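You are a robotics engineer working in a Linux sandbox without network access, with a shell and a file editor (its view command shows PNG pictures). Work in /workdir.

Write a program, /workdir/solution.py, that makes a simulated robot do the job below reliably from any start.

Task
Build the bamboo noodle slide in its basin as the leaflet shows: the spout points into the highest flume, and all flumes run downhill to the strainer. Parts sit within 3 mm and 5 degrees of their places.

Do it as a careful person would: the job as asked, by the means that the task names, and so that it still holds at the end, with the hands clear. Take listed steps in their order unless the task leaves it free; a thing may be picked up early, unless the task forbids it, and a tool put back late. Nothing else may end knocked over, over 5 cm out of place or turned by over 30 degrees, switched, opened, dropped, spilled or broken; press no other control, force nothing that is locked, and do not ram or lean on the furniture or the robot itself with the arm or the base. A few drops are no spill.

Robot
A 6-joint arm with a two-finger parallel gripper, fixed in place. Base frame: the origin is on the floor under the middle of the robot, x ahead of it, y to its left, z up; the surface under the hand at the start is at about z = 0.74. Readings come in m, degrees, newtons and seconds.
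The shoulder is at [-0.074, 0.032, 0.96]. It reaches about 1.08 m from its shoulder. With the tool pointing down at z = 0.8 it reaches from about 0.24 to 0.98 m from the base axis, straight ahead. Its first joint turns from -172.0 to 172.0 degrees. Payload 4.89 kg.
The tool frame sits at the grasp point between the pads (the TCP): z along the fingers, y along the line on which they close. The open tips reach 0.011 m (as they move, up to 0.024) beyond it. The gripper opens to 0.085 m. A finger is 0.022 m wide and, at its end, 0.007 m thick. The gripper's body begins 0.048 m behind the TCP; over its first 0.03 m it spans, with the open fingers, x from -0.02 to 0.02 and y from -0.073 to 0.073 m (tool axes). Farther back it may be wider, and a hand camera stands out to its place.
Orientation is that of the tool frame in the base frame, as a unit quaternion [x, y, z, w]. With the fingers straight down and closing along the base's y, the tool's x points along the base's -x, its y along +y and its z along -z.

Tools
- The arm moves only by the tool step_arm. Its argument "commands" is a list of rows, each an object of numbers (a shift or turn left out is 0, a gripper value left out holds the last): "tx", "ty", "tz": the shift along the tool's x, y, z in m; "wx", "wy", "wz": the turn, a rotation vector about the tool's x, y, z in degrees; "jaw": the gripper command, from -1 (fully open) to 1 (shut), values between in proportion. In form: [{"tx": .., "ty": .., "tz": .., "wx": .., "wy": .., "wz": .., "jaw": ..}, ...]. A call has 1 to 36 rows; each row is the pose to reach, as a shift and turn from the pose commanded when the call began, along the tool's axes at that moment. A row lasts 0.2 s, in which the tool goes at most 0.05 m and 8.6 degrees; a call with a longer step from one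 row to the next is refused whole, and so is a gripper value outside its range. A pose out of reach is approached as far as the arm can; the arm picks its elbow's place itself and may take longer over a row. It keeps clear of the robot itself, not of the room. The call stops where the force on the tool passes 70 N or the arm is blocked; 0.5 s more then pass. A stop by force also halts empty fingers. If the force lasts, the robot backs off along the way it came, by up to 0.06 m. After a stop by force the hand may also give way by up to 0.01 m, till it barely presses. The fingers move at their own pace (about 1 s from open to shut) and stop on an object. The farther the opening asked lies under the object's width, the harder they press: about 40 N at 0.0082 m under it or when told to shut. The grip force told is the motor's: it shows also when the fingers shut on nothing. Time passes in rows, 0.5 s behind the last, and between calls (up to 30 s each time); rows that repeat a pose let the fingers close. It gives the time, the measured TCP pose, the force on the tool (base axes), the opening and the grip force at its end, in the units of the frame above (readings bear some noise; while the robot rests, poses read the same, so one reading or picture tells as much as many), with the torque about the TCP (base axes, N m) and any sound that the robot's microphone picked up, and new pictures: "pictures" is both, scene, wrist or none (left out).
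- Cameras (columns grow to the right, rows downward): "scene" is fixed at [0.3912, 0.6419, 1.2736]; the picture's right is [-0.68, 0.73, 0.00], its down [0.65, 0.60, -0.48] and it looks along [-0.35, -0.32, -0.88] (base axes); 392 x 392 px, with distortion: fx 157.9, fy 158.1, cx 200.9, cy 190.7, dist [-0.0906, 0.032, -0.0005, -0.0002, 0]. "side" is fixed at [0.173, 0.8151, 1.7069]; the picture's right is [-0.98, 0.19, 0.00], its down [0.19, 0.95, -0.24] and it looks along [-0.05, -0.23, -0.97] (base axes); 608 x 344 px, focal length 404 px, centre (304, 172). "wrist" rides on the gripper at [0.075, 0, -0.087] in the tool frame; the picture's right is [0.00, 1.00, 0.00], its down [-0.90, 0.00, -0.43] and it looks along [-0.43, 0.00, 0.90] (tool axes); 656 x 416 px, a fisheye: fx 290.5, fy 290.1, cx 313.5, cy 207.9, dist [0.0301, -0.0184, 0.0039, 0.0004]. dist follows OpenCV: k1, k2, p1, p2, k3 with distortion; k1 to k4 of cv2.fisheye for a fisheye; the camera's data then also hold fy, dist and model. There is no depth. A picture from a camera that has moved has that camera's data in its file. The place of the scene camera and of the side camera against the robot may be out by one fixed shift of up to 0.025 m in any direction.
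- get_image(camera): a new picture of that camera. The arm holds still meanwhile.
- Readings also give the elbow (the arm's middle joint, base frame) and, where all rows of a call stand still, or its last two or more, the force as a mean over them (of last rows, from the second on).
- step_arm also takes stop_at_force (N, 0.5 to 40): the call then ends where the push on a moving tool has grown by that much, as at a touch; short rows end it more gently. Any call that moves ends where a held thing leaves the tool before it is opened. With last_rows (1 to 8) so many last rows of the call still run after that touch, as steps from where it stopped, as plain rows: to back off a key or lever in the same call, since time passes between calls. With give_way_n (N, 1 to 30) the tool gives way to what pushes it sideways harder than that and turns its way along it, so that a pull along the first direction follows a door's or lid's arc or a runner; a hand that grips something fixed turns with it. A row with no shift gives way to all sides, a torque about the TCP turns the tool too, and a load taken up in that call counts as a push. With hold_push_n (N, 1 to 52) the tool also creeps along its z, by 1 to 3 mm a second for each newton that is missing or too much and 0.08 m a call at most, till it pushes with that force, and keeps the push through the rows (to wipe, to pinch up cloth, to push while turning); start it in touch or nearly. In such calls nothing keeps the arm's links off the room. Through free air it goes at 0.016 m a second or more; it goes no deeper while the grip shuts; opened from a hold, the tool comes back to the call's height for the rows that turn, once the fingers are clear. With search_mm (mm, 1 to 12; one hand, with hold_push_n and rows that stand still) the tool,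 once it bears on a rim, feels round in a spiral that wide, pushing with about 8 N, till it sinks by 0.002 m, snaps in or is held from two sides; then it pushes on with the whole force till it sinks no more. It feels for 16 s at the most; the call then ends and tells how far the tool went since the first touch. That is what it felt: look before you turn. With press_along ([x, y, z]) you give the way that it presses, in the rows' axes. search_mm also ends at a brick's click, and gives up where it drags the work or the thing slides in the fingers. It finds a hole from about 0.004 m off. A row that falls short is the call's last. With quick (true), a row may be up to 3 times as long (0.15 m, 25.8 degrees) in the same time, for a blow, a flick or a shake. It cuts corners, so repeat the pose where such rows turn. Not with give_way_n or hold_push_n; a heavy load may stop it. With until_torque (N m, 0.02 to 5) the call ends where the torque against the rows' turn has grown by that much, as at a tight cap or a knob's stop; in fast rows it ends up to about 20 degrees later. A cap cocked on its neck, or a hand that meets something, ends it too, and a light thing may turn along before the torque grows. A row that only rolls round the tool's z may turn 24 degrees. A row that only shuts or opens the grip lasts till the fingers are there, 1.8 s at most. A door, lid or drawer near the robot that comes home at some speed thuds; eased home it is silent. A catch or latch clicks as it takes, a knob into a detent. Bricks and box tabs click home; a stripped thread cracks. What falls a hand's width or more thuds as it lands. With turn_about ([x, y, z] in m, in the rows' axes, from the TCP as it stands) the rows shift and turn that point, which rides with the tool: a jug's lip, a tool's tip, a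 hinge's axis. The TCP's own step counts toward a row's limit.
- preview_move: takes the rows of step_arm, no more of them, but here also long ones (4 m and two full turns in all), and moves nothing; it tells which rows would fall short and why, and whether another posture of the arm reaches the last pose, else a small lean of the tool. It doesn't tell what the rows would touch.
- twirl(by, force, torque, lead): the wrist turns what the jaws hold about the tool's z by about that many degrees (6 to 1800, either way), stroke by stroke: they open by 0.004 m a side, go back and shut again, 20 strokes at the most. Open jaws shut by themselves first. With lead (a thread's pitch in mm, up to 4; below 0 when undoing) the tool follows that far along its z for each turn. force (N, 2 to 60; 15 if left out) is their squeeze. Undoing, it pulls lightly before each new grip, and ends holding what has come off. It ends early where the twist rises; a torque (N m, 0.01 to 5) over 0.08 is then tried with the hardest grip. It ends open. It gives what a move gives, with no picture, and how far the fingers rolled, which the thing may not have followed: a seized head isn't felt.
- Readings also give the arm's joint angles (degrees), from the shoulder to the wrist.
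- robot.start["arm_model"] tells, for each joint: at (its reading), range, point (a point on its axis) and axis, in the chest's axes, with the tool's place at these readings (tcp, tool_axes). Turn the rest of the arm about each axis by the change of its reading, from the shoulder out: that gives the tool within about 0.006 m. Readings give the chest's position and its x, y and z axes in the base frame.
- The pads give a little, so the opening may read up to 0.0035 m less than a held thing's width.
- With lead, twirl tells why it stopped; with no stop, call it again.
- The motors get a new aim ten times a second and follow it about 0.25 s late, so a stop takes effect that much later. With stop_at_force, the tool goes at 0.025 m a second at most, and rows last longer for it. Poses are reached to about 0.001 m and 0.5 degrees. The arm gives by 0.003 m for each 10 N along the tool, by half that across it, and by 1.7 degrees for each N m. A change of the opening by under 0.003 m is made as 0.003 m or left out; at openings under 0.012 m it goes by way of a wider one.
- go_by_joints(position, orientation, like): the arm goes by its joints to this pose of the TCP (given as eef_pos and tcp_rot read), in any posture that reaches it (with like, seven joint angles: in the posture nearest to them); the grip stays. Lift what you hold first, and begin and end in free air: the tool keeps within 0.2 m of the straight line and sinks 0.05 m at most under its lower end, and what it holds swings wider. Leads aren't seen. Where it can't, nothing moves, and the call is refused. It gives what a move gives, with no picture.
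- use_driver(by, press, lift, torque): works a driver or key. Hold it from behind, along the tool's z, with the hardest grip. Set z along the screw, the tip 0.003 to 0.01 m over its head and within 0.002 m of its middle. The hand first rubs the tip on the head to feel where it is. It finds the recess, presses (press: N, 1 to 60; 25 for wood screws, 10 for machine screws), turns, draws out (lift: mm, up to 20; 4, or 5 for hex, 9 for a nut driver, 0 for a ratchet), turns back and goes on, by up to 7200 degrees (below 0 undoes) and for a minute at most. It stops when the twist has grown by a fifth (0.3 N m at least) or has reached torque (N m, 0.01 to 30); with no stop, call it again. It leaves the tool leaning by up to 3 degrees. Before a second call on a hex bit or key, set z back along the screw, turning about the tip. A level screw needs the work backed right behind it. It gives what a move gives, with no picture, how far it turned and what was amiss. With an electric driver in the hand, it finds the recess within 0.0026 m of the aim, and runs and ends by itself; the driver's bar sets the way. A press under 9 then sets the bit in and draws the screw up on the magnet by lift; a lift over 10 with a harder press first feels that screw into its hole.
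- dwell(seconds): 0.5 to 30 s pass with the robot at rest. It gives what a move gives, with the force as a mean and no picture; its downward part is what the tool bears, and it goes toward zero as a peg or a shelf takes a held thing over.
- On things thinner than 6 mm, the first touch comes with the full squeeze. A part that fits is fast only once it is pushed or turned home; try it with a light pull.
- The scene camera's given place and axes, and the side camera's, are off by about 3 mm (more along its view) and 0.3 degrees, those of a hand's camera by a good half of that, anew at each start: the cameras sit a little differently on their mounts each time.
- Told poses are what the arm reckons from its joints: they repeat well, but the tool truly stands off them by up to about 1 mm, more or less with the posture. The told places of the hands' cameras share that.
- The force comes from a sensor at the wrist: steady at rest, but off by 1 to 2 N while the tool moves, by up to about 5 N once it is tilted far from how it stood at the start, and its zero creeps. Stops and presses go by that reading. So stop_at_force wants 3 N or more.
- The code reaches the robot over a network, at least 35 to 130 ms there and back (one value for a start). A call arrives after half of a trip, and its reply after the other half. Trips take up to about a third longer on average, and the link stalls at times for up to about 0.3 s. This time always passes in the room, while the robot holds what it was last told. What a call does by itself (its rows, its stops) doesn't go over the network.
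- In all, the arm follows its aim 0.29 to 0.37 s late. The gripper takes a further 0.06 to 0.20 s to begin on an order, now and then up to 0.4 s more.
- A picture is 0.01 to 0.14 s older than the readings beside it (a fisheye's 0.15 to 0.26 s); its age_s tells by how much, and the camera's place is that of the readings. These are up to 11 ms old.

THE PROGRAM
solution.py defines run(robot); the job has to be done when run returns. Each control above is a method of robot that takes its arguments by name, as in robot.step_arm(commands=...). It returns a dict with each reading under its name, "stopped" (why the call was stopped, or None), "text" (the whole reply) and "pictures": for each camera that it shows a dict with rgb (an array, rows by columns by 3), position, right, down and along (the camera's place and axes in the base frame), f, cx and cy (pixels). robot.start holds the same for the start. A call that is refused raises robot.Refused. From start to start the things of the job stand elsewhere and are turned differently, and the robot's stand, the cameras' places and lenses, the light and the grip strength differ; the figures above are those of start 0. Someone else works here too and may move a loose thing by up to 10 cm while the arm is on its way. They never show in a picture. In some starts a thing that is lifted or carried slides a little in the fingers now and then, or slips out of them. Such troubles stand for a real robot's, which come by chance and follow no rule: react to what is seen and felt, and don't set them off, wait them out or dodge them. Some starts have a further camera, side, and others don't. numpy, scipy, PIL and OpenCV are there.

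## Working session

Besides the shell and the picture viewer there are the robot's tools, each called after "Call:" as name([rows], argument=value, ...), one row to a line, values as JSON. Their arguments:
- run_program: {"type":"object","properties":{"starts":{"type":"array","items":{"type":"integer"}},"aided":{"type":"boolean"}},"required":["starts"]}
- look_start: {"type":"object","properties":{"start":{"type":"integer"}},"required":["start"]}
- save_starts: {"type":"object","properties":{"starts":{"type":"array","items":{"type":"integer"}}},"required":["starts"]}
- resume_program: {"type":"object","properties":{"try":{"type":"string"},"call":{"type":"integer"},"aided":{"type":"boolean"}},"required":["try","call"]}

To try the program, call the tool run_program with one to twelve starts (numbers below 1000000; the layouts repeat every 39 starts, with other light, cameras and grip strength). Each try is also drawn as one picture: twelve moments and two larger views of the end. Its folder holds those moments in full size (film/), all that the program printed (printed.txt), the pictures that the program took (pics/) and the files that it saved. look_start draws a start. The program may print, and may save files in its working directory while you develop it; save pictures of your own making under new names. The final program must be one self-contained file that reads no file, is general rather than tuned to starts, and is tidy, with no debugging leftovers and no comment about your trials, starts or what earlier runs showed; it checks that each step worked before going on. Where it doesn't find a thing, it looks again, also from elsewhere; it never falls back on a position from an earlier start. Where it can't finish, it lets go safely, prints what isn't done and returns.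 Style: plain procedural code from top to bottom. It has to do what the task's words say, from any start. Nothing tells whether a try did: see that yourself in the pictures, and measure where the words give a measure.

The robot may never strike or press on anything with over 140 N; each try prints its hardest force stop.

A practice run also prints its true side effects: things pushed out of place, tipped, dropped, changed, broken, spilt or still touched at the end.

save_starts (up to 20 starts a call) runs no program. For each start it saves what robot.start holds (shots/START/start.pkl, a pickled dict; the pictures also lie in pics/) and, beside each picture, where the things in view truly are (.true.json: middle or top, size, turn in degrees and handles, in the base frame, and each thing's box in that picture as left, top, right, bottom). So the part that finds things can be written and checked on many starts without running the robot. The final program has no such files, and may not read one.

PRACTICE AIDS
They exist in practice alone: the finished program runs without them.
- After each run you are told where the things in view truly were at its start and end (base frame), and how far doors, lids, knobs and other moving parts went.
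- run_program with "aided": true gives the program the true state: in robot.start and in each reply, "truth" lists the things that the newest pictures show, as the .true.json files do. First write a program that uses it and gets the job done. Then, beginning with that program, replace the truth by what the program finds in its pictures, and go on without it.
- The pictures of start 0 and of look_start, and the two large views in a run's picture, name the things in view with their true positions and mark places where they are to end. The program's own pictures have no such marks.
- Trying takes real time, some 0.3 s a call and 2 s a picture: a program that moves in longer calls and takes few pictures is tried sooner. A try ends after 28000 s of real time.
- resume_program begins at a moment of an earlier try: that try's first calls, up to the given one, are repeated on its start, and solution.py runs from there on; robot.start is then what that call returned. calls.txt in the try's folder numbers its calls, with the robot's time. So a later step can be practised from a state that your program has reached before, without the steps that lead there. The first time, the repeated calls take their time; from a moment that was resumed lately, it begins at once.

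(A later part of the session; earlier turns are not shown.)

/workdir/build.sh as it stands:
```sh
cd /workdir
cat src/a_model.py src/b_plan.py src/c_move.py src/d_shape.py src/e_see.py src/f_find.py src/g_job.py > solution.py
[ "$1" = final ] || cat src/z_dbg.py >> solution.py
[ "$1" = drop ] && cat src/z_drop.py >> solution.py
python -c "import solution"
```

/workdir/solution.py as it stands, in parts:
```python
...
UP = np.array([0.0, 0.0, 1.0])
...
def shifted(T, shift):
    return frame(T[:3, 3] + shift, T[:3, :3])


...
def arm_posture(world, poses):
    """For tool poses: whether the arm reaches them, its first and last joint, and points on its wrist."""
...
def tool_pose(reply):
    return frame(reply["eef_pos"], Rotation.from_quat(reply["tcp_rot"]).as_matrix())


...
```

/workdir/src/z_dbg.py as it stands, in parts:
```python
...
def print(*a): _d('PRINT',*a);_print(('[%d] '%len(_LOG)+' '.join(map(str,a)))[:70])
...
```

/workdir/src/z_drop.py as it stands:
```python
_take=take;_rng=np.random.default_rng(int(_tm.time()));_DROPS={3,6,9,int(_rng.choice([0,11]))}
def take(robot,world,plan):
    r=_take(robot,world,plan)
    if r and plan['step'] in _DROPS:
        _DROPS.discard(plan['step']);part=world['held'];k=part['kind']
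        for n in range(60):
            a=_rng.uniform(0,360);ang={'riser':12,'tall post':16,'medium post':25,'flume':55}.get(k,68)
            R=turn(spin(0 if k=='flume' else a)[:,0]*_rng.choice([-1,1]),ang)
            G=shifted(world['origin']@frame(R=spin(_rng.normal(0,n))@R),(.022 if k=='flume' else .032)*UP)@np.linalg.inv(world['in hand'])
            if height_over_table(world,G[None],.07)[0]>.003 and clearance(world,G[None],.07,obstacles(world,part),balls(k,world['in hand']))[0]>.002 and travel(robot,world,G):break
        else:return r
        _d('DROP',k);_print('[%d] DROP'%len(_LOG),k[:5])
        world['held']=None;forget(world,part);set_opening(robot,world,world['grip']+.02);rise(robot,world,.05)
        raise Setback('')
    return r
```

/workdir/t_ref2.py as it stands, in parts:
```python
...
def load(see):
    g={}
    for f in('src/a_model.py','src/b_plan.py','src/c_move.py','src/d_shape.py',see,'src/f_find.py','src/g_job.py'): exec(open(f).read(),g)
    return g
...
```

Call:
run_program(starts=[2013,2014,2015,2016,2017,2018,2019,2020,2021,2022,2023,2024])

```text
start 2013: the program ran to its end; ended at 566 s after 300 calls; force stops 0; side effects: none; picture: runs/032_start2013/film.png
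truly, at the start (base frame, m): somen slide basin middle [0.285, 0.55, 0.75], turned -90.0 degrees; short bamboo post middle [0.185, 0.364, 0.759], turned 7.0 degrees; short bamboo post middle [0.104, 0.418, 0.759], turned -140.0 degrees; bamboo flume middle [0.11, 0.554, 0.765], turned -98.0 degrees; medium bamboo post middle [0.213, 0.283, 0.78], turned -95.0 degrees; medium bamboo post middle [0.059, 0.348, 0.78], turned 4.0 degrees; bamboo flume middle [0.305, 0.721, 0.765], turned 4.0 degrees; tall bamboo post middle [0.288, 0.387, 0.801], turned -117.0 degrees; tall bamboo post middle [0.292, 0.324, 0.801], turned -123.0 degrees; bamboo flume middle [0.293, 0.798, 0.765], turned 10.0 degrees; bamboo riser middle [0.361, 0.372, 0.829], turned -111.0 degrees; spout cup middle [0.09, 0.714, 0.763], turned 80.0 degrees; noodle strainer middle [0.097, 0.81, 0.757], turned -94.0 degrees; slide leaflet middle [0.509, 0.549, 0.873], turned -89.0 degrees
truly, at the end (base frame, m): somen slide basin middle [0.285, 0.55, 0.75], turned -90.0 degrees; short bamboo post middle [0.216, 0.472, 0.767], turned -7.0 degrees; short bamboo post middle [0.217, 0.552, 0.767], turned -139.0 degrees; bamboo flume middle [0.298, 0.462, 0.843], turned 180.0 degrees; medium bamboo post middle [0.338, 0.461, 0.788], turned -82.0 degrees; medium bamboo post middle [0.259, 0.462, 0.788], turned -13.0 degrees; bamboo flume middle [0.216, 0.512, 0.801], turned 90.0 degrees; tall bamboo post middle [0.347, 0.503, 0.809], turned 111.0 degrees; tall bamboo post middle [0.348, 0.583, 0.809], turned -108.0 degrees; bamboo flume middle [0.347, 0.543, 0.885], turned -91.0 degrees; bamboo riser middle [0.348, 0.644, 0.837], turned -93.0 degrees; spout cup middle [0.348, 0.629, 0.939], turned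 -91.0 degrees; noodle strainer middle [0.223, 0.609, 0.765], turned -108.0 degrees; slide leaflet middle [0.509, 0.549, 0.873], turned -89.0 degrees

start 2014: the program ran to its end; ended at 656 s after 336 calls; force stops 0; side effects: none; picture: runs/032_start2014/film.png
truly, at the start (base frame, m): somen slide basin middle [0.202, 0.62, 0.75], turned -91.0 degrees; short bamboo post middle [0.251, 0.394, 0.759], turned 119.0 degrees; short bamboo post middle [0.216, 0.457, 0.759], turned 176.0 degrees; bamboo flume middle [0.008, 0.59, 0.765], turned -84.0 degrees; medium bamboo post middle [0.078, 0.405, 0.78], turned 101.0 degrees; medium bamboo post middle [0.079, 0.353, 0.78], turned 116.0 degrees; bamboo flume middle [0.195, 0.79, 0.765], turned 0.0 degrees; tall bamboo post middle [0.161, 0.421, 0.801], turned -100.0 degrees; tall bamboo post middle [0.156, 0.345, 0.801], turned -94.0 degrees; bamboo flume middle [0.158, 0.868, 0.765], turned 10.0 degrees; bamboo riser middle [0.213, 0.337, 0.829], turned -100.0 degrees; spout cup middle [0.006, 0.733, 0.763], turned -158.0 degrees; noodle strainer middle [0.027, 0.821, 0.757], turned -82.0 degrees; slide leaflet middle [0.437, 0.621, 0.873], turned -89.0 degrees
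truly, at the end (base frame, m): somen slide basin middle [0.202, 0.62, 0.75], turned -91.0 degrees; short bamboo post middle [0.134, 0.623, 0.767], turned 104.0 degrees; short bamboo post middle [0.133, 0.543, 0.767], turned -124.0 degrees; bamboo flume middle [0.214, 0.532, 0.843], turned 179.0 degrees; medium bamboo post middle [0.175, 0.532, 0.788], turned 55.0 degrees; medium bamboo post middle [0.255, 0.531, 0.788], turned 101.0 degrees; bamboo flume middle [0.133, 0.583, 0.801], turned 90.0 degrees; tall bamboo post middle [0.263, 0.573, 0.809], turned -114.0 degrees; tall bamboo post middle [0.264, 0.653, 0.809], turned -75.0 degrees; bamboo flume middle [0.263, 0.613, 0.885], turned -91.0 degrees; bamboo riser middle [0.265, 0.713, 0.837], turned -90.0 degrees; spout cup middle [0.264, 0.699, 0.939], turned -91.0 degrees; noodle strainer middle [0.141, 0.68, 0.765], turned -97.0 degrees; slide leaflet middle [0.437, 0.621, 0.873], turned -89.0 degrees
Setback: the fingers did not get round the flume.

start 2015: the program ran to its end; ended at 569 s after 301 calls; force stops 0; side effects: none; picture: runs/032_start2015/film.png
truly, at the start (base frame, m): somen slide basin middle [0.483, 0.299, 0.75], turned -135.0 degrees; short bamboo post middle [0.214, 0.275, 0.759], turned -155.0 degrees; short bamboo post middle [0.32, 0.157, 0.759], turned -123.0 degrees; bamboo flume middle [0.345, 0.432, 0.765], turned -137.0 degrees; medium bamboo post middle [0.263, 0.308, 0.78], turned -155.0 degrees; medium bamboo post middle [0.135, 0.212, 0.78], turned 155.0 degrees; bamboo flume middle [0.637, 0.404, 0.765], turned -41.0 degrees; tall bamboo post middle [0.349, 0.108, 0.801], turned -124.0 degrees; tall bamboo post middle [0.221, 0.21, 0.801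], turned -122.0 degrees; bamboo flume middle [0.741, 0.414, 0.765], turned -55.0 degrees; bamboo riser middle [0.405, 0.091, 0.829], turned -136.0 degrees; spout cup middle [0.449, 0.523, 0.763], turned 76.0 degrees; noodle strainer middle [0.538, 0.608, 0.757], turned -56.0 degrees; slide leaflet middle [0.65, 0.123, 0.873], turned -134.0 degrees
truly, at the end (base frame, m): somen slide basin middle [0.483, 0.299, 0.75], turned -135.0 degrees; short bamboo post middle [0.38, 0.292, 0.767], turned -155.0 degrees; short bamboo post middle [0.436, 0.349, 0.767], turned -138.0 degrees; bamboo flume middle [0.43, 0.228, 0.843], turned 135.0 degrees; medium bamboo post middle [0.402, 0.255, 0.788], turned -160.0 degrees; medium bamboo post middle [0.458, 0.199, 0.788], turned 125.0 degrees; bamboo flume middle [0.408, 0.321, 0.801], turned 45.0 degrees; tall bamboo post middle [0.494, 0.223, 0.809], turned -98.0 degrees; tall bamboo post middle [0.551, 0.28, 0.809], turned -122.0 degrees; bamboo flume middle [0.522, 0.251, 0.885], turned -135.0 degrees; bamboo riser middle [0.594, 0.323, 0.837], turned -111.0 degrees; spout cup middle [0.583, 0.312, 0.939], turned -135.0 degrees; noodle strainer middle [0.481, 0.385, 0.765], turned -71.0 degrees; slide leaflet middle [0.65, 0.123, 0.873], turned -134.0 degrees

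start 2016: the program ran to its end; ended at 6 s after 6 calls; force stops 0; side effects: none; picture: runs/032_start2016/film.png
truly, at the start (base frame, m): somen slide basin middle [0.182, 0.652, 0.75], turned -91.0 degrees; short bamboo post middle [0.245, 0.411, 0.759], turned -126.0 degrees; short bamboo post middle [0.003, 0.417, 0.759], turned -38.0 degrees; bamboo flume middle [0.002, 0.626, 0.765], turned 73.0 degrees; medium bamboo post middle [0.153, 0.378, 0.78], turned 152.0 degrees; medium bamboo post middle [0.288, 0.472, 0.78], turned 20.0 degrees; bamboo flume middle [0.153, 0.851, 0.765], turned -6.0 degrees; tall bamboo post middle [0.172, 0.484, 0.801], turned -86.0 degrees; tall bamboo post middle [0.053, 0.386, 0.801], turned -100.0 degrees; bamboo flume middle [0.221, 0.937, 0.765], turned -5.0 degrees; bamboo riser middle [0.333, 0.406, 0.829], turned -77.0 degrees; spout cup middle [0.006, 0.788, 0.763], turned -154.0 degrees; noodle strainer middle [0.003, 0.877, 0.757], turned -92.0 degrees
truly, at the end (base frame, m): somen slide basin middle [0.182, 0.652, 0.75], turned -91.0 degrees; short bamboo post middle [0.245, 0.411, 0.759], turned -126.0 degrees; short bamboo post middle [0.003, 0.417, 0.759], turned -38.0 degrees; bamboo flume middle [0.002, 0.626, 0.765], turned 73.0 degrees; medium bamboo post middle [0.153, 0.378, 0.78], turned 152.0 degrees; medium bamboo post middle [0.288, 0.472, 0.78], turned 20.0 degrees; bamboo flume middle [0.153, 0.851, 0.765], turned -6.0 degrees; tall bamboo post middle [0.172, 0.484, 0.801], turned -86.0 degrees; tall bamboo post middle [0.053, 0.386, 0.801], turned -100.0 degrees; bamboo flume middle [0.221, 0.937, 0.765], turned -5.0 degrees; bamboo riser middle [0.333, 0.406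, 0.829], turned -77.0 degrees; spout cup middle [0.006, 0.788, 0.763], turned -154.0 degrees; noodle strainer middle [0.003, 0.877, 0.757], turned -92.0 degrees
Setback: the arm was stopped.
Setback: the arm was stopped.
Setback: the arm was stopped.
Setback: the arm was stopped.
Setback: the arm was stopped.
Setback: the arm was stopped.
Not done: step 1 (strainer), step 2 (short post), step 3 (short post), step 4 (flume), step 5 (medium post), step 6 (medium post), step 7 (flume), step 8 (tall post), step 9 (tall post), step 10 (flume), step 11 (riser), step 12 (spout cup)

start 2017: the program ran to its end; ended at 617 s after 330 calls; force stops 0; side effects: none; picture: runs/032_start2017/film.png
truly, at the start (base frame, m): somen slide basin middle [0.334, 0.561, 0.75], turned -90.0 degrees; short bamboo post middle [0.416, 0.338, 0.759], turned 21.0 degrees; short bamboo post middle [0.29, 0.319, 0.759], turned -64.0 degrees; bamboo flume middle [0.153, 0.554, 0.765], turned -84.0 degrees; medium bamboo post middle [0.154, 0.367, 0.78], turned -153.0 degrees; medium bamboo post middle [0.426, 0.395, 0.78], turned 45.0 degrees; bamboo flume middle [0.335, 0.746, 0.765], turned 4.0 degrees; tall bamboo post middle [0.264, 0.393, 0.801], turned -51.0 degrees; tall bamboo post middle [0.36, 0.317, 0.801], turned -89.0 degrees; bamboo flume middle [0.418, 0.824, 0.765], turned -7.0 degrees; bamboo riser middle [0.405, 0.285, 0.829], turned -87.0 degrees; spout cup middle [0.14, 0.706, 0.763], turned 66.0 degrees; noodle strainer middle [0.196, 0.807, 0.757], turned -22.0 degrees; slide leaflet middle [0.584, 0.552, 0.873], turned -91.0 degrees
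truly, at the end (base frame, m): somen slide basin middle [0.334, 0.561, 0.75], turned -90.0 degrees; short bamboo post middle [0.266, 0.564, 0.767], turned 32.0 degrees; short bamboo post middle [0.266, 0.484, 0.767], turned -77.0 degrees; bamboo flume middle [0.347, 0.473, 0.843], turned 180.0 degrees; medium bamboo post middle [0.387, 0.473, 0.788], turned -169.0 degrees; medium bamboo post middle [0.308, 0.473, 0.788], turned 61.0 degrees; bamboo flume middle [0.265, 0.524, 0.801], turned 90.0 degrees; tall bamboo post middle [0.396, 0.515, 0.809], turned -70.0 degrees; tall bamboo post middle [0.396, 0.595, 0.809], turned -76.0 degrees; bamboo flume middle [0.396, 0.554, 0.885], turned -91.0 degrees; bamboo riser middle [0.396, 0.655, 0.837], turned -60.0 degrees; spout cup middle [0.397, 0.641, 0.939], turned -91.0 degrees; noodle strainer middle [0.272, 0.621, 0.765], turned -76.0 degrees; slide leaflet middle [0.584, 0.552, 0.873], turned -91.0 degrees
Setback: the strainer is gone from its place.

start 2018: the program ran to its end; ended at 607 s after 323 calls; force stops 0; side effects: none; picture: runs/032_start2018/film.png
truly, at the start (base frame, m): somen slide basin middle [0.483, 0.319, 0.75], turned -139.0 degrees; short bamboo post middle [0.268, 0.248, 0.759], turned -73.0 degrees; short bamboo post middle [0.216, 0.146, 0.759], turned 174.0 degrees; bamboo flume middle [0.364, 0.421, 0.765], turned -133.0 degrees; medium bamboo post middle [0.376, 0.124, 0.78], turned -175.0 degrees; medium bamboo post middle [0.251, 0.305, 0.78], turned 122.0 degrees; bamboo flume middle [0.597, 0.459, 0.765], turned -42.0 degrees; tall bamboo post middle [0.339, 0.161, 0.801], turned -168.0 degrees; tall bamboo post middle [0.223, 0.213, 0.801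], turned -101.0 degrees; bamboo flume middle [0.661, 0.505, 0.765], turned -45.0 degrees; bamboo riser middle [0.332, 0.07, 0.829], turned -133.0 degrees; spout cup middle [0.457, 0.531, 0.763], turned -147.0 degrees; noodle strainer middle [0.523, 0.598, 0.757], turned -143.0 degrees; slide leaflet middle [0.62, 0.115, 0.873], turned -133.0 degrees
truly, at the end (base frame, m): somen slide basin middle [0.483, 0.319, 0.75], turned -139.0 degrees; short bamboo post middle [0.38, 0.32, 0.767], turned -60.0 degrees; short bamboo post middle [0.44, 0.372, 0.767], turned -144.0 degrees; bamboo flume middle [0.426, 0.252, 0.843], turned 131.0 degrees; medium bamboo post middle [0.453, 0.221, 0.788], turned -164.0 degrees; medium bamboo post middle [0.4, 0.281, 0.788], turned 118.0 degrees; bamboo flume middle [0.41, 0.346, 0.801], turned 41.0 degrees; tall bamboo post middle [0.489, 0.243, 0.809], turned -175.0 degrees; tall bamboo post middle [0.55, 0.295, 0.809], turned -102.0 degrees; bamboo flume middle [0.52, 0.268, 0.885], turned -139.0 degrees; bamboo riser middle [0.596, 0.334, 0.837], turned -108.0 degrees; spout cup middle [0.585, 0.324, 0.939], turned -140.0 degrees; noodle strainer middle [0.488, 0.405, 0.765], turned -162.0 degrees; slide leaflet middle [0.62, 0.115, 0.873], turned -133.0 degrees

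start 2019: the program ran to its end; ended at 592 s after 310 calls; force stops 0; side effects: none; picture: runs/032_start2019/film.png
truly, at the start (base frame, m): somen slide basin middle [0.289, 0.557, 0.75], turned -87.0 degrees; short bamboo post middle [0.185, 0.29, 0.759], turned -39.0 degrees; short bamboo post middle [0.292, 0.296, 0.759], turned 177.0 degrees; bamboo flume middle [0.114, 0.568, 0.765], turned 105.0 degrees; medium bamboo post middle [0.099, 0.284, 0.78], turned -78.0 degrees; medium bamboo post middle [0.398, 0.297, 0.78], turned 109.0 degrees; bamboo flume middle [0.309, 0.748, 0.765], turned -4.0 degrees; tall bamboo post middle [0.242, 0.346, 0.801], turned -117.0 degrees; tall bamboo post middle [0.164, 0.355, 0.801], turned -99.0 degrees; bamboo flume middle [0.307, 0.816, 0.765], turned -2.0 degrees; bamboo riser middle [0.337, 0.388, 0.829], turned -87.0 degrees; spout cup middle [0.07, 0.701, 0.763], turned -56.0 degrees; noodle strainer middle [0.167, 0.772, 0.757], turned -82.0 degrees; slide leaflet middle [0.536, 0.529, 0.873], turned -90.0 degrees
truly, at the end (base frame, m): somen slide basin middle [0.289, 0.558, 0.75], turned -87.0 degrees; short bamboo post middle [0.22, 0.556, 0.767], turned -6.0 degrees; short bamboo post middle [0.224, 0.476, 0.767], turned -164.0 degrees; bamboo flume middle [0.223, 0.516, 0.801], turned 93.0 degrees; medium bamboo post middle [0.347, 0.472, 0.788], turned -90.0 degrees; medium bamboo post middle [0.267, 0.469, 0.788], turned 157.0 degrees; bamboo flume middle [0.307, 0.471, 0.843], turned -177.0 degrees; tall bamboo post middle [0.349, 0.595, 0.809], turned -112.0 degrees; tall bamboo post middle [0.352, 0.514, 0.809], turned -110.0 degrees; bamboo flume middle [0.351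, 0.554, 0.885], turned -87.0 degrees; bamboo riser middle [0.346, 0.655, 0.837], turned -89.0 degrees; spout cup middle [0.346, 0.64, 0.939], turned -87.0 degrees; noodle strainer middle [0.223, 0.614, 0.765], turned -93.0 degrees; slide leaflet middle [0.536, 0.529, 0.873], turned -90.0 degrees

start 2020: the program ran to its end; ended at 625 s after 326 calls; force stops 0; side effects: none; picture: runs/032_start2020/film.png
truly, at the start (base frame, m): somen slide basin middle [0.489, 0.286, 0.75], turned -133.0 degrees; short bamboo post middle [0.406, 0.061, 0.759], turned -111.0 degrees; short bamboo post middle [0.24, 0.306, 0.759], turned 7.0 degrees; bamboo flume middle [0.359, 0.432, 0.765], turned -125.0 degrees; medium bamboo post middle [0.232, 0.247, 0.78], turned 132.0 degrees; medium bamboo post middle [0.282, 0.211, 0.78], turned 76.0 degrees; bamboo flume middle [0.65, 0.394, 0.765], turned -38.0 degrees; tall bamboo post middle [0.388, 0.152, 0.801], turned -135.0 degrees; tall bamboo post middle [0.323, 0.131, 0.801], turned -149.0 degrees; bamboo flume middle [0.694, 0.457, 0.765], turned -41.0 degrees; bamboo riser middle [0.44, -0.007, 0.829], turned -144.0 degrees; spout cup middle [0.478, 0.508, 0.763], turned -100.0 degrees; noodle strainer middle [0.567, 0.544, 0.757], turned 40.0 degrees; slide leaflet middle [0.686, 0.14, 0.873], turned -134.0 degrees
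truly, at the end (base frame, m): somen slide basin middle [0.489, 0.286, 0.75], turned -133.0 degrees; short bamboo post middle [0.441, 0.334, 0.767], turned -124.0 degrees; short bamboo post middle [0.386, 0.276, 0.767], turned -5.0 degrees; bamboo flume middle [0.44, 0.212, 0.843], turned 137.0 degrees; medium bamboo post middle [0.468, 0.185, 0.788], turned 104.0 degrees; medium bamboo post middle [0.41, 0.24, 0.788], turned 84.0 degrees; bamboo flume middle [0.413, 0.305, 0.801], turned 47.0 degrees; tall bamboo post middle [0.503, 0.21, 0.809], turned -134.0 degrees; tall bamboo post middle [0.558, 0.269, 0.809], turned -129.0 degrees; bamboo flume middle [0.53, 0.239, 0.885], turned -133.0 degrees; bamboo riser middle [0.599, 0.313, 0.837], turned -113.0 degrees; spout cup middle [0.589, 0.302, 0.939], turned -133.0 degrees; noodle strainer middle [0.484, 0.372, 0.765], turned 29.0 degrees; slide leaflet middle [0.686, 0.14, 0.873], turned -134.0 degrees
Setback: the flume slipped out of the fingers.

start 2021: the program ran to its end; ended at 645 s after 322 calls; force stops 0; side effects: none; picture: runs/032_start2021/film.png
truly, at the start (base frame, m): somen slide basin middle [0.28, 0.553, 0.75], turned -90.0 degrees; short bamboo post middle [0.395, 0.38, 0.759], turned 73.0 degrees; short bamboo post middle [0.134, 0.273, 0.759], turned -23.0 degrees; bamboo flume middle [0.123, 0.489, 0.765], turned -93.0 degrees; medium bamboo post middle [0.37, 0.327, 0.78], turned -102.0 degrees; medium bamboo post middle [0.125, 0.608, 0.78], turned 100.0 degrees; bamboo flume middle [0.315, 0.741, 0.765], turned -178.0 degrees; tall bamboo post middle [0.285, 0.355, 0.801], turned -94.0 degrees; tall bamboo post middle [0.193, 0.317, 0.801], turned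 -80.0 degrees; bamboo flume middle [0.284, 0.814, 0.765], turned 3.0 degrees; bamboo riser middle [0.426, 0.31, 0.829], turned -109.0 degrees; spout cup middle [0.102, 0.675, 0.763], turned 0.0 degrees; noodle strainer middle [0.115, 0.799, 0.757], turned 146.0 degrees; slide leaflet middle [0.528, 0.584, 0.873], turned -90.0 degrees
truly, at the end (base frame, m): somen slide basin middle [0.28, 0.553, 0.75], turned -90.0 degrees; short bamboo post middle [0.212, 0.475, 0.767], turned 103.0 degrees; short bamboo post middle [0.212, 0.555, 0.767], turned -24.0 degrees; bamboo flume middle [0.211, 0.515, 0.801], turned 90.0 degrees; medium bamboo post middle [0.334, 0.465, 0.788], turned -87.0 degrees; medium bamboo post middle [0.253, 0.465, 0.788], turned 84.0 degrees; bamboo flume middle [0.293, 0.465, 0.843], turned -180.0 degrees; tall bamboo post middle [0.341, 0.507, 0.809], turned -114.0 degrees; tall bamboo post middle [0.342, 0.587, 0.809], turned -63.0 degrees; bamboo flume middle [0.341, 0.547, 0.885], turned -90.0 degrees; bamboo riser middle [0.341, 0.648, 0.837], turned -82.0 degrees; spout cup middle [0.341, 0.634, 0.939], turned -90.0 degrees; noodle strainer middle [0.217, 0.612, 0.765], turned 133.0 degrees; slide leaflet middle [0.528, 0.584, 0.873], turned -90.0 degrees
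Setback: the short post is gone from its place.

start 2022: the program ran to its end; ended at 655 s after 327 calls; force stops 0; side effects: none; picture: runs/032_start2022/film.png
truly, at the start (base frame, m): somen slide basin middle [0.196, 0.634, 0.75], turned -94.0 degrees; short bamboo post middle [0.296, 0.424, 0.759], turned 122.0 degrees; short bamboo post middle [0.031, 0.392, 0.759], turned -163.0 degrees; bamboo flume middle [0.024, 0.581, 0.765], turned 103.0 degrees; medium bamboo post middle [0.395, 0.399, 0.78], turned 147.0 degrees; medium bamboo post middle [0.115, 0.373, 0.78], turned 90.0 degrees; bamboo flume middle [0.237, 0.817, 0.765], turned 8.0 degrees; tall bamboo post middle [0.121, 0.426, 0.801], turned -101.0 degrees; tall bamboo post middle [0.065, 0.449, 0.801], turned -70.0 degrees; bamboo flume middle [0.188, 0.92, 0.765], turned 4.0 degrees; bamboo riser middle [0.239, 0.419, 0.829], turned -127.0 degrees; spout cup middle [-0.004, 0.81, 0.763], turned -58.0 degrees; noodle strainer middle [0.008, 0.913, 0.757], turned -105.0 degrees
truly, at the end (base frame, m): somen slide basin middle [0.196, 0.634, 0.75], turned -94.0 degrees; short bamboo post middle [0.128, 0.64, 0.767], turned 163.0 degrees; short bamboo post middle [0.123, 0.56, 0.767], turned -165.0 degrees; bamboo flume middle [0.203, 0.546, 0.843], turned 176.0 degrees; medium bamboo post middle [0.164, 0.548, 0.788], turned -112.0 degrees; medium bamboo post middle [0.244, 0.543, 0.788], turned 88.0 degrees; bamboo flume middle [0.125, 0.6, 0.801], turned 87.0 degrees; tall bamboo post middle [0.259, 0.664, 0.809], turned -108.0 degrees; tall bamboo post middle [0.254, 0.584, 0.809], turned -91.0 degrees; bamboo flume middle [0.257, 0.624, 0.885], turned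 -94.0 degrees; bamboo riser middle [0.263, 0.725, 0.837], turned -130.0 degrees; spout cup middle [0.263, 0.71, 0.939], turned -93.0 degrees; noodle strainer middle [0.137, 0.698, 0.765], turned -123.0 degrees; slide leaflet middle [0.429, 0.655, 0.873], turned -90.0 degrees
Setback: the spout cup is gone from its place.

start 2023: the program ran to its end; ended at 579 s after 301 calls; force stops 0; side effects: none; picture: runs/032_start2023/film.png
truly, at the start (base frame, m): somen slide basin middle [0.274, 0.618, 0.75], turned -89.0 degrees; short bamboo post middle [0.083, 0.473, 0.759], turned -10.0 degrees; short bamboo post middle [0.125, 0.373, 0.759], turned 8.0 degrees; bamboo flume middle [0.111, 0.589, 0.765], turned -102.0 degrees; medium bamboo post middle [0.366, 0.402, 0.78], turned -86.0 degrees; medium bamboo post middle [0.201, 0.376, 0.78], turned -90.0 degrees; bamboo flume middle [0.295, 0.79, 0.765], turned 0.0 degrees; tall bamboo post middle [0.298, 0.443, 0.801], turned -92.0 degrees; tall bamboo post middle [0.208, 0.447, 0.801], turned -93.0 degrees; bamboo flume middle [0.224, 0.856, 0.765], turned -6.0 degrees; bamboo riser middle [0.385, 0.344, 0.829], turned -81.0 degrees; spout cup middle [0.093, 0.753, 0.763], turned -96.0 degrees; noodle strainer middle [0.092, 0.85, 0.757], turned 136.0 degrees; slide leaflet middle [0.499, 0.634, 0.873], turned -91.0 degrees
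truly, at the end (base frame, m): somen slide basin middle [0.274, 0.618, 0.75], turned -89.0 degrees; short bamboo post middle [0.206, 0.539, 0.767], turned -25.0 degrees; short bamboo post middle [0.205, 0.619, 0.767], turned 38.0 degrees; bamboo flume middle [0.206, 0.58, 0.801], turned 91.0 degrees; medium bamboo post middle [0.329, 0.531, 0.788], turned -72.0 degrees; medium bamboo post middle [0.249, 0.53, 0.788], turned -15.0 degrees; bamboo flume middle [0.289, 0.53, 0.843], turned -180.0 degrees; tall bamboo post middle [0.335, 0.653, 0.809], turned -78.0 degrees; tall bamboo post middle [0.336, 0.573, 0.809], turned -107.0 degrees; bamboo flume middle [0.336, 0.613, 0.885], turned -89.0 degrees; bamboo riser middle [0.334, 0.714, 0.837], turned -51.0 degrees; spout cup middle [0.334, 0.7, 0.939], turned -89.0 degrees; noodle strainer middle [0.211, 0.677, 0.765], turned 122.0 degrees; slide leaflet middle [0.499, 0.634, 0.873], turned -91.0 degrees

start 2024: the program ran to its end; ended at 597 s after 319 calls; force stops 0; side effects: none; picture: runs/032_start2024/film.png
truly, at the start (base frame, m): somen slide basin middle [0.229, 0.604, 0.75], turned -88.0 degrees; short bamboo post middle [0.052, 0.349, 0.759], turned 105.0 degrees; short bamboo post middle [0.317, 0.354, 0.759], turned 24.0 degrees; bamboo flume middle [0.061, 0.56, 0.765], turned -95.0 degrees; medium bamboo post middle [0.257, 0.4, 0.78], turned 90.0 degrees; medium bamboo post middle [0.061, 0.428, 0.78], turned -120.0 degrees; bamboo flume middle [0.228, 0.786, 0.765], turned 5.0 degrees; tall bamboo post middle [0.202, 0.429, 0.801], turned -73.0 degrees; tall bamboo post middle [0.245, 0.355, 0.801], turned -76.0 degrees; bamboo flume middle [0.218, 0.873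, 0.765], turned -1.0 degrees; bamboo riser middle [0.373, 0.345, 0.829], turned -63.0 degrees; spout cup middle [0.051, 0.769, 0.763], turned 56.0 degrees; noodle strainer middle [0.065, 0.898, 0.757], turned 51.0 degrees; slide leaflet middle [0.483, 0.593, 0.873], turned -91.0 degrees
truly, at the end (base frame, m): somen slide basin middle [0.229, 0.604, 0.75], turned -88.0 degrees; short bamboo post middle [0.165, 0.523, 0.767], turned 91.0 degrees; short bamboo post middle [0.161, 0.603, 0.767], turned -20.0 degrees; bamboo flume middle [0.246, 0.516, 0.843], turned -178.0 degrees; medium bamboo post middle [0.287, 0.518, 0.788], turned 92.0 degrees; medium bamboo post middle [0.207, 0.515, 0.788], turned -131.0 degrees; bamboo flume middle [0.162, 0.563, 0.801], turned 93.0 degrees; tall bamboo post middle [0.293, 0.56, 0.809], turned -88.0 degrees; tall bamboo post middle [0.289, 0.64, 0.809], turned -59.0 degrees; bamboo flume middle [0.29, 0.6, 0.885], turned -88.0 degrees; bamboo riser middle [0.287, 0.701, 0.837], turned -28.0 degrees; spout cup middle [0.287, 0.686, 0.939], turned -88.0 degrees; noodle strainer middle [0.164, 0.661, 0.765], turned 40.0 degrees; slide leaflet middle [0.483, 0.593, 0.873], turned -91.0 degrees
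```

```bash
cd /workdir && ls runs/032_start2016 runs/032_start2016/*/ && cat runs/032_start2016/calls.txt | cut -c1-1500; cat runs/032_start2016/printed.txt
```

```text
runs/032_start2016:
calls.txt
film
film.png
pics
printed.txt
solution.py

runs/032_start2016/film/:
00_0s.png
01_0s.png
02_0s.png
03_6s.png
04_6s.png
05_6s.png
06_6s.png
07_6s.png
08_6s.png
09_6s.png
10_6s.png
11_6s.png

runs/032_start2016/pics/:
000_scene.json
000_scene.png
000_side.json
000_side.png
000_wrist.json
000_wrist.png
1 1.4 s step_arm
2 2.3 s step_arm
3 3.2 s step_arm
4 4.0 s step_arm
5 4.9 s step_arm
6 5.7 s step_arm
Setback: the arm was stopped.
Setback: the arm was stopped.
Setback: the arm was stopped.
Setback: the arm was stopped.
Setback: the arm was stopped.
Setback: the arm was stopped.
Not done: step 1 (strainer), step 2 (short post), step 3 (short post), step 4 (flume), step 5 (medium post), step 6 (medium post), step 7 (flume), step 8 (tall post), step 9 (tall post), step 10 (flume), step 11 (riser), step 12 (spout cup)
```

View /workdir/runs/032_start2016/film.png

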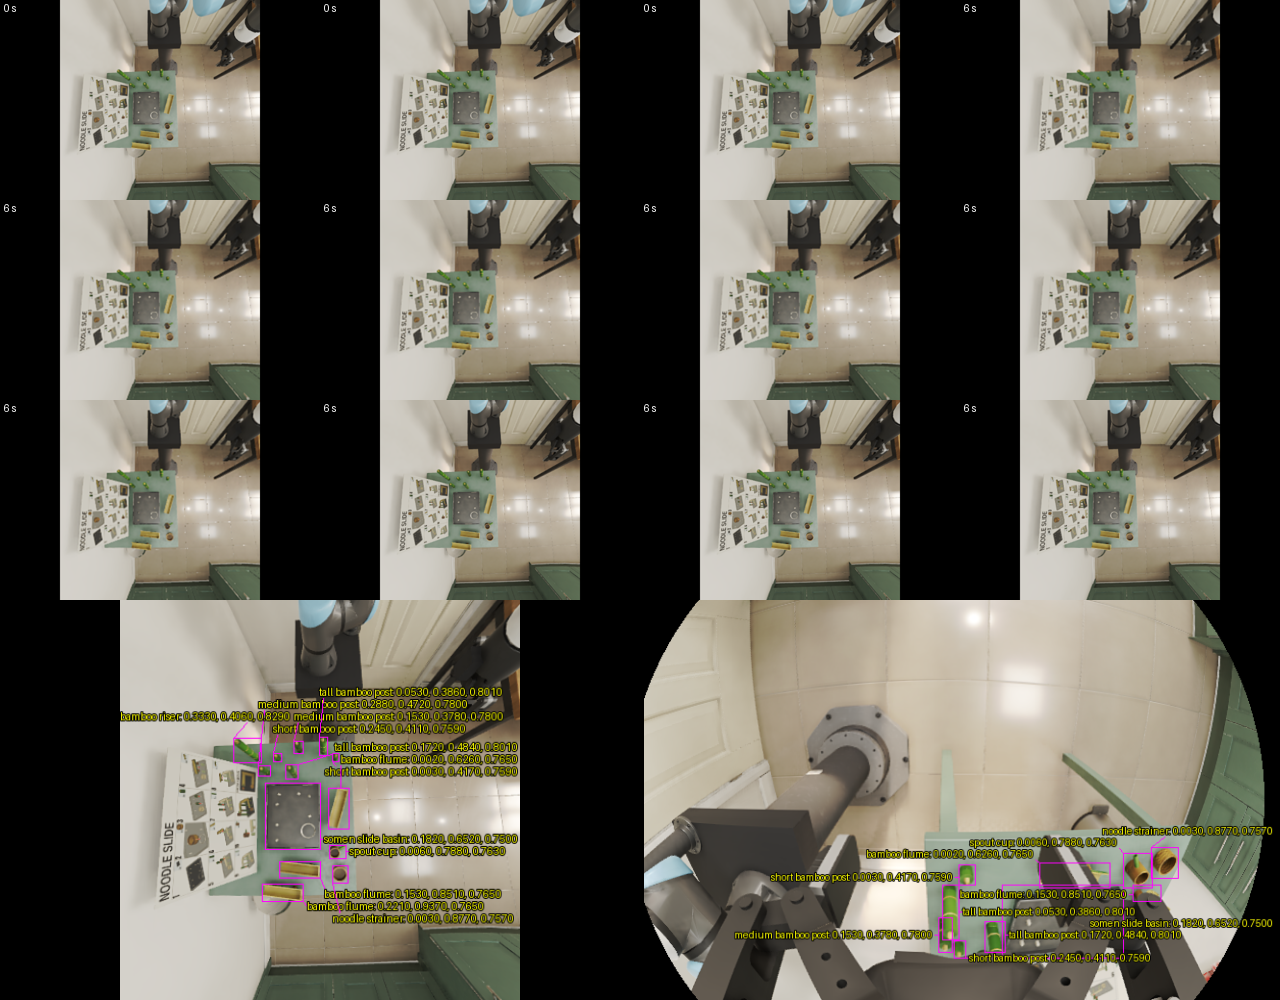

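Call:
save_starts(starts=[2016])

```text
shots/2016: start.pkl, pics/000_scene.true.json, pics/000_wrist.true.json, pics/000_side.true.json
```

```bash
cd /workdir && python - <<'E'
import pickle,glob,numpy as np
from solution import *
s=pickle.load(open('shots/2016/start.pkl','rb'))
for k,v in s.items():
    if k not in('pictures',):print(k,str(v)[:700])
print()
for f in sorted(glob.glob('shots/*/start.pkl'),key=lambda f:int(f.split('/')[1])):
    n=int(f.split('/')[1])
    if n%39==2016%39 or n<40:
        s=pickle.load(open(f,'rb'));T=tool_pose(s)
        w={"shoulder": np.add(s["chest position"], s["arm_model"]["point"][0])}
        print(n,n%39,np.round(s['eef_pos'],3),np.round(s['joint angles']),[bool(arm_posture(w,shifted(T,z*UP)[None])[0][0]) for z in(0,.03,.07)])
E
```

```text
stopped None
text time_s: 0.0
eef_pos: [-0.2624, 0.3787, 1.0003]
tcp_rot: [0.001, 1.0, -0.001, 0.0]
ft_force: [0.0, 0.0, 0.0]
ft_torque: [0.0, 0.0, 0.0]
gripper_width: 0.0851
grip_force: 0.0
joint angles: [114.8, 1.9, 0.0, 109.4, 111.2, 90.0, 114.9]
elbow: [0.0481, 0.01, 1.3851]
chest position: [-0.0001, 0.0, 0.96]
chest axes: [[1.0, 0.0, 0.0], [0.0, 1.0, 0.0], [0.0, 0.0, 1.0]]
time_s 0.0
eef_pos [-0.2624, 0.3787, 1.0003]
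tcp_rot [0.001, 1.0, -0.001, 0.0]
ft_force [0.0, 0.0, 0.0]
ft_torque [0.0, 0.0, 0.0]
gripper_width 0.0851
grip_force 0.0
joint angles [114.8, 1.9, 0.0, 109.4, 111.2, 90.0, 114.9]
elbow [0.0481, 0.01, 1.3851]
chest position [-0.0001, 0.0, 0.96]
chest axes [[1.0, 0.0, 0.0], [0.0, 1.0, 0.0], [0.0, 0.0, 1.0]]
arm_model {'at': [114.78, 1.9, 0.0, 109.37, 111.17, 90.01, 114.92], 'range': [[-170.0, 170.0], [-95.0, 112.0], [0.0, 0.0], [2.0, 164.0], [-66.0, 273.0], [-170.0, 170.0], [-175.0, 175.0]], 'point': [[0.06, 0.0, 0.0], [-0.0653, -0.0578, 0.0], [-0.0653, -0.0578, 0.0], [0.0477, 0.0099, 0.4248], [-0.1054, 0.3415, 0.2826], [-0.2207, 0.2883, 0.2826], [-0.2625, 0.3789, 0.1824]], 'axis': [[0.0, 0.0, 1.0], [-0.9079, -0.4191, 0.0], [0.0, 0.0, 0.0], [-0.9079, -0.4191, 0.0], [0.9079, 0.4191, 0.0], [0.4191, -0.9079, 0.0017], [0.0008, -0.0015, -1.0]], 'slides': [False, False, False, False, False, False, False], 'tcp': [-0.2624, 0.3787, 0.0403], 'tool_axes': [[-1.0, 0.0024, -0.0008], [0.0024, 1.0, -0.0015], [0.0008, 

0 0 [0.064 0.596 0.999] [ 77.  15.   0.  94. 109.  90.  77.] [True, True, True]
1 1 [0.068 0.596 1.073] [76. 13.  0. 86. 99. 90. 76.] [True, True, True]
2 2 [0.16  0.479 1.068] [ 62.  -2.   0. 103. 101.  90.  62.] [True, True, True]
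3 3 [0.531 0.321 1.057] [ 21.  10.   0.  92. 102.  90.  21.] [True, True, True]
4 4 [0.35  0.366 1.068] [ 35.  -5.   0. 106. 101.  90.  35.] [True, True, True]
5 5 [0.222 0.536 1.023] [ 59.   9.   0.  98. 107.  90.  59.] [True, True, True]
6 6 [-0.156  0.461  1.035] [100.   2.   0. 104. 106.  90. 100.] [True, True, True]
7 7 [0.111 0.611 1.061] [ 73.  15.   0.  85. 100.  90.  73.] [True, True, True]
8 8 [-0.22   0.476  1.027] [106.   8.   0.  98. 106.  90. 106.] [True, True, True]
9 9 [0.135 0.552 1.082] [68.  7.  0. 91. 98. 90. 68.] [True, True, True]
10 10 [0.277 0.401 0.998] [ 44.  -4.   0. 116. 112.  90.  44.] [True, True, True]
11 11 [0.344 0.433 0.994] [ 42.   5.   0. 107. 112.  90.  42.] [True, True, True]
12 12 [0.415 0.468 1.041] [ 40.  12.   0.  91. 104.  90.  40.] [True, True, True]
13 13 [0.005 0.432 0.99 ] [ 79.  -6.   0. 119. 112.  90.  79.] [True, True, True]
14 14 [0.232 0.454 0.992] [ 53.   1.   0. 112. 113.  90.  53.] [True, True, True]
15 15 [0.34  0.384 1.053] [ 38.  -3.   0. 106. 103.  90.  37.] [True, True, True]
16 16 [-0.071  0.516  1.064] [ 90.   4.   0.  97. 102.  90.  90.] [True, True, True]
17 17 [0.024 0.498 1.039] [ 79.   0.   0. 105. 106.  90.  78.] [True, True, True]
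18 18 [-0.101  0.538  0.98 ] [ 93.  12.   0. 102. 113.  90.  93.] [True, True, True]
19 19 [0.119 0.557 1.077] [70.  8.  0. 91. 99. 90. 70.] [True, True, True]
20 20 [0.261 0.58  1.038] [ 58.  16.   0.  87. 103.  90.  58.] [True, True, True]
21 21 [-0.219  0.564  0.986] [104.  20.   0.  89. 110.  90. 104.] [True, True, True]
22 22 [-0.05   0.484  0.976] [ 87.   3.   0. 112. 115.  90.  87.] [True, True, True]
23 23 [0.344 0.276 1.025] [ 24. -14.   0. 120. 106.  90.  24.] [True, True, True]
24 24 [-0.064  0.469  1.011] [ 89.  -0.   0. 110. 110.  90.  89.] [True, True, True]
25 25 [0.152 0.546 1.041] [ 66.   8.   0.  97. 104.  90.  66.] [True, True, True]
26 26 [0.556 0.141 1.014] [  1.   4.   0. 105. 109.  90.   1.] [True, True, True]
27 27 [-0.089  0.443  1.04 ] [ 92.  -4.   0. 109. 105.  90.  92.] [True, True, True]
28 28 [0.416 0.455 1.022] [ 38.  12.   0.  95. 107.  90.  38.] [True, True, True]
29 29 [0.17  0.42  1.026] [ 57.  -8.   0. 115. 107.  90.  57.] [True, True, True]
30 30 [0.547 0.342 0.982] [ 22.  16.   0.  96. 112.  90.  22.] [True, True, True]
31 31 [0.37  0.419 1.022] [ 39.   4.   0. 104. 108.  90.  39.] [True, True, True]
32 32 [-0.17   0.502  1.03 ] [100.   8.   0.  98. 106.  90. 100.] [True, True, True]
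33 33 [0.35  0.492 0.995] [ 46.  12.   0.  99. 111.  90.  46.] [True, True, True]
34 34 [-0.182  0.522  1.078] [101.  10.   0.  89.  99.  90. 101.] [True, True, True]
35 35 [-0.02   0.628  1.054] [ 85.  18.   0.  82. 100.  90.  85.] [True, True, True]
36 36 [-0.062  0.512  1.009] [ 89.   5.   0. 104. 110.  90.  89.] [True, True, True]
37 37 [0.504 0.352 1.074] [25.  9.  0. 91. 99. 90. 25.] [True, True, True]
38 38 [0.409 0.496 1.062] [ 42.  14.   0.  86. 100.  90.  42.] [True, True, True]
2016 27 [-0.262  0.379  1.   ] [115.   2.   0. 109. 111.  90. 115.] [True, True, True]
```

```bash
cd /workdir && cat src/z_dbg.py; ls runs | grep -E "start(27|66|105|144|1002|1041)$"
```

```text
# ================================================================ DEBUG
import pickle as _pk, time as _tm, traceback as _tb, sys as _sys, copy as _cp
_L0=_sys._getframe().f_lineno;_OUT=[];_LOG=[];_W=[None];_TR=[None];_print=print
def _d(*a): _OUT.append(' '.join(map(str,a)))
def print(*a): _d('PRINT',*a);_print(('[%d] '%len(_LOG)+' '.join(map(str,a)))[:70])
def _mv(T): return np.round(np.r_[T[:3,3]*1000,Rotation.from_matrix(T[:3,:3]).as_rotvec(degrees=True)],1).tolist()
_NAMES={'short':'short post','medium':'medium post','tall':'tall post','riser':'riser','flume':'flume','cup':'spout cup','strainer':'strainer','basin':'basin','leaflet':'leaflet'}
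def _conv(t):
    k=([v for n,v in _NAMES.items() if n in t['name']]+[t['name']])[0]
    R=spin(t['yaw']);p=np.array(t['centre']);p[2]=t['foot_top_z'][0]
    if k=='spout cup':p=p-R[:,0]*.0145
    if k=='leaflet':p=p-R[:,1]*.0965
    return dict(kind=k,pose=frame(p,R),tilt=t['tilt'])
def _err(t):
    C=[u for u in (_TR[0] or []) if u['kind']==t['kind']]
    if not C:return ''
    c=min(C,key=lambda u:np.linalg.norm((u['pose']-t['pose'])[:3,3]))
    return 'err %s %s tilt %s/%.1f'%(np.round((t['pose']-c['pose'])[:3,3]*1000,1).tolist(),'' if t['kind'] in ROUND else round(float(wrap(heading(t['pose'][:3,0])-heading(c['pose'][:3,0]))),1),c['tilt'],angle_between(t['pose'][:3,2],UP))
_STD=('time_s','eef_pos','tcp_rot','ft_force','ft_torque','gripper_width','grip_force','joint angles','elbow','chest position','chest axes','mean force',"joints allow a turn about the tool's z of")
_take_in=take_in
def take_in(world,o):
    _W[0]=world
    tag='<'.join([f.name for f in _tb.extract_stack() if f.name in _TAGS and f.lineno<_L0][::-1][:3])
    e={k:v for k,v in o.items() if k!='pictures'};e['tag']=tag
    if o.get('pictures'):
        e['pictures']={c:{**p,'rgb':cv2.imencode('.png',np.ascontiguousarray(p['rgb']),[cv2.IMWRITE_PNG_COMPRESSION,1])[1]} for c,p in o['pictures'].items()}
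        e['world']=_cp.deepcopy(world)
        if o.get('truth'):_TR[0]=[_conv(t) for t in o['truth']]
    _LOG.append(e)
    extra=[l[:70] for l in o['text'].split('\n') if l.split(':')[0] not in _STD and 'picture' not in l]
    _d('%3d %.1f'%(len(_LOG)-1,o['time_s']),tag,o['eef_pos'],'F',o['ft_force'],'w',o['gripper_width'],extra or '',o['stopped'] or '')
    _take_in(world,o)
_TAGS={'look','look_from','glide','feel_down','rise','travel','set_opening','take','measure','carry','seat','let_go','put_back','transfer','survey','calibrate','locate_basin','locate_leaflet'}
_judge=judge
_refit=refit
def refit(world,views,part,*a,**k):
    p=part['pose'];r=_refit(world,views,part,*a,**k)
    _d('      refit',part['kind'],r,'%d %.2f %.2f'%_judge(views,part,things_but(world,part)),'d',_mv(np.linalg.inv(p)@part['pose']),_err(part));return r
_refit_slide=refit_slide
def refit_slide(world,views,*a,**k):
    p=world['basin']['pose'];r=_refit_slide(world,views,*a,**k)
    _d('      slide','%d %.2f %.2f'%r,np.array(_mv(np.linalg.inv(p)@world['basin']['pose']))[[0,1,5]].tolist(),_err(world['basin']),('mount',_mv(world['mount'])) if len(a)>2 else '');return r
_search=search
def search(world,views,kind,tilt):
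    t=_tm.process_time();r=_search(world,views,kind,tilt)
    _d('      search',kind,tilt if any(tilt) else '','%.1fs'%(_tm.process_time()-t),(np.round(r['pose'][:3,3],3).tolist(),round(float(r['rating']),2),_err(r)) if r else None);return r
_transfer=transfer
def transfer(robot,world,plan):
    _d('STEP',plan['step'],plan['part']['kind'],'merit %.1f'%plan['merit'],'lean',round(angle_between(-(plan['part']['pose']@plan['hold'])[:3,2],UP)),round(angle_between(-(plan['goal']@plan['hold'])[:3,2],UP)))
    if plan['step'] is None:_print('[%d] aside'%len(_LOG),plan['part']['kind'])
    return _transfer(robot,world,plan)
_feel_down=feel_down
def feel_down(robot,world,*a):
    r=_feel_down(robot,world,*a)
    f=_sys._getframe(1)
    if f.f_code.co_name=='seat':_d('      depth',np.round((world['tool']-over(world,f.f_locals['goal'],0))[:3,3]*1000,1).tolist(),'nudge',f.f_locals['nudge']*1000)
    return r
_run=run
def run(robot):
    try:_run(robot)
    except BaseException:
        _d(_tb.format_exc());raise
    finally:
        _d('cpu %.0f'%_tm.process_time())
        _pk.dump(_LOG,open('log.pkl','wb'));open('dbg.txt','w').write('\n'.join(_OUT)+'\n')
011_start27
012_start27
024_start144
027_start1002
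```

```bash
cd /workdir && cp solution.py sol_032.py.txt && sh build.sh && echo built
```

```text
built
```

Call:
run_program(starts=[2016], aided=true)

```text
start 2016: the program ran to its end; ended at 6 s after 6 calls; force stops 0; side effects: none; picture: runs/034_start2016/film.png
truly, at the start (base frame, m): somen slide basin middle [0.182, 0.652, 0.75], turned -91.0 degrees; short bamboo post middle [0.245, 0.411, 0.759], turned -126.0 degrees; short bamboo post middle [0.003, 0.417, 0.759], turned -38.0 degrees; bamboo flume middle [0.002, 0.626, 0.765], turned 73.0 degrees; medium bamboo post middle [0.153, 0.378, 0.78], turned 152.0 degrees; medium bamboo post middle [0.288, 0.472, 0.78], turned 20.0 degrees; bamboo flume middle [0.153, 0.851, 0.765], turned -6.0 degrees; tall bamboo post middle [0.172, 0.484, 0.801], turned -86.0 degrees; tall bamboo post middle [0.053, 0.386, 0.801], turned -100.0 degrees; bamboo flume middle [0.221, 0.937, 0.765], turned -5.0 degrees; bamboo riser middle [0.333, 0.406, 0.829], turned -77.0 degrees; spout cup middle [0.006, 0.788, 0.763], turned -154.0 degrees; noodle strainer middle [0.003, 0.877, 0.757], turned -92.0 degrees
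truly, at the end (base frame, m): somen slide basin middle [0.182, 0.652, 0.75], turned -91.0 degrees; short bamboo post middle [0.245, 0.411, 0.759], turned -126.0 degrees; short bamboo post middle [0.003, 0.417, 0.759], turned -38.0 degrees; bamboo flume middle [0.002, 0.626, 0.765], turned 73.0 degrees; medium bamboo post middle [0.153, 0.378, 0.78], turned 152.0 degrees; medium bamboo post middle [0.288, 0.472, 0.78], turned 20.0 degrees; bamboo flume middle [0.153, 0.851, 0.765], turned -6.0 degrees; tall bamboo post middle [0.172, 0.484, 0.801], turned -86.0 degrees; tall bamboo post middle [0.053, 0.386, 0.801], turned -100.0 degrees; bamboo flume middle [0.221, 0.937, 0.765], turned -5.0 degrees; bamboo riser middle [0.333, 0.406, 0.829], turned -77.0 degrees; spout cup middle [0.006, 0.788, 0.763], turned -154.0 degrees; noodle strainer middle [0.003, 0.877, 0.757], turned -92.0 degrees
[2] Setback: the arm was stopped.
[3] Setback: the arm was stopped.
[4] Setback: the arm was stopped.
[5] Setback: the arm was stopped.
[6] Setback: the arm was stopped.
[7] Setback: the arm was stopped.
[7] Not done: step 1 (strainer), step 2 (short post), step 3 (short po
```

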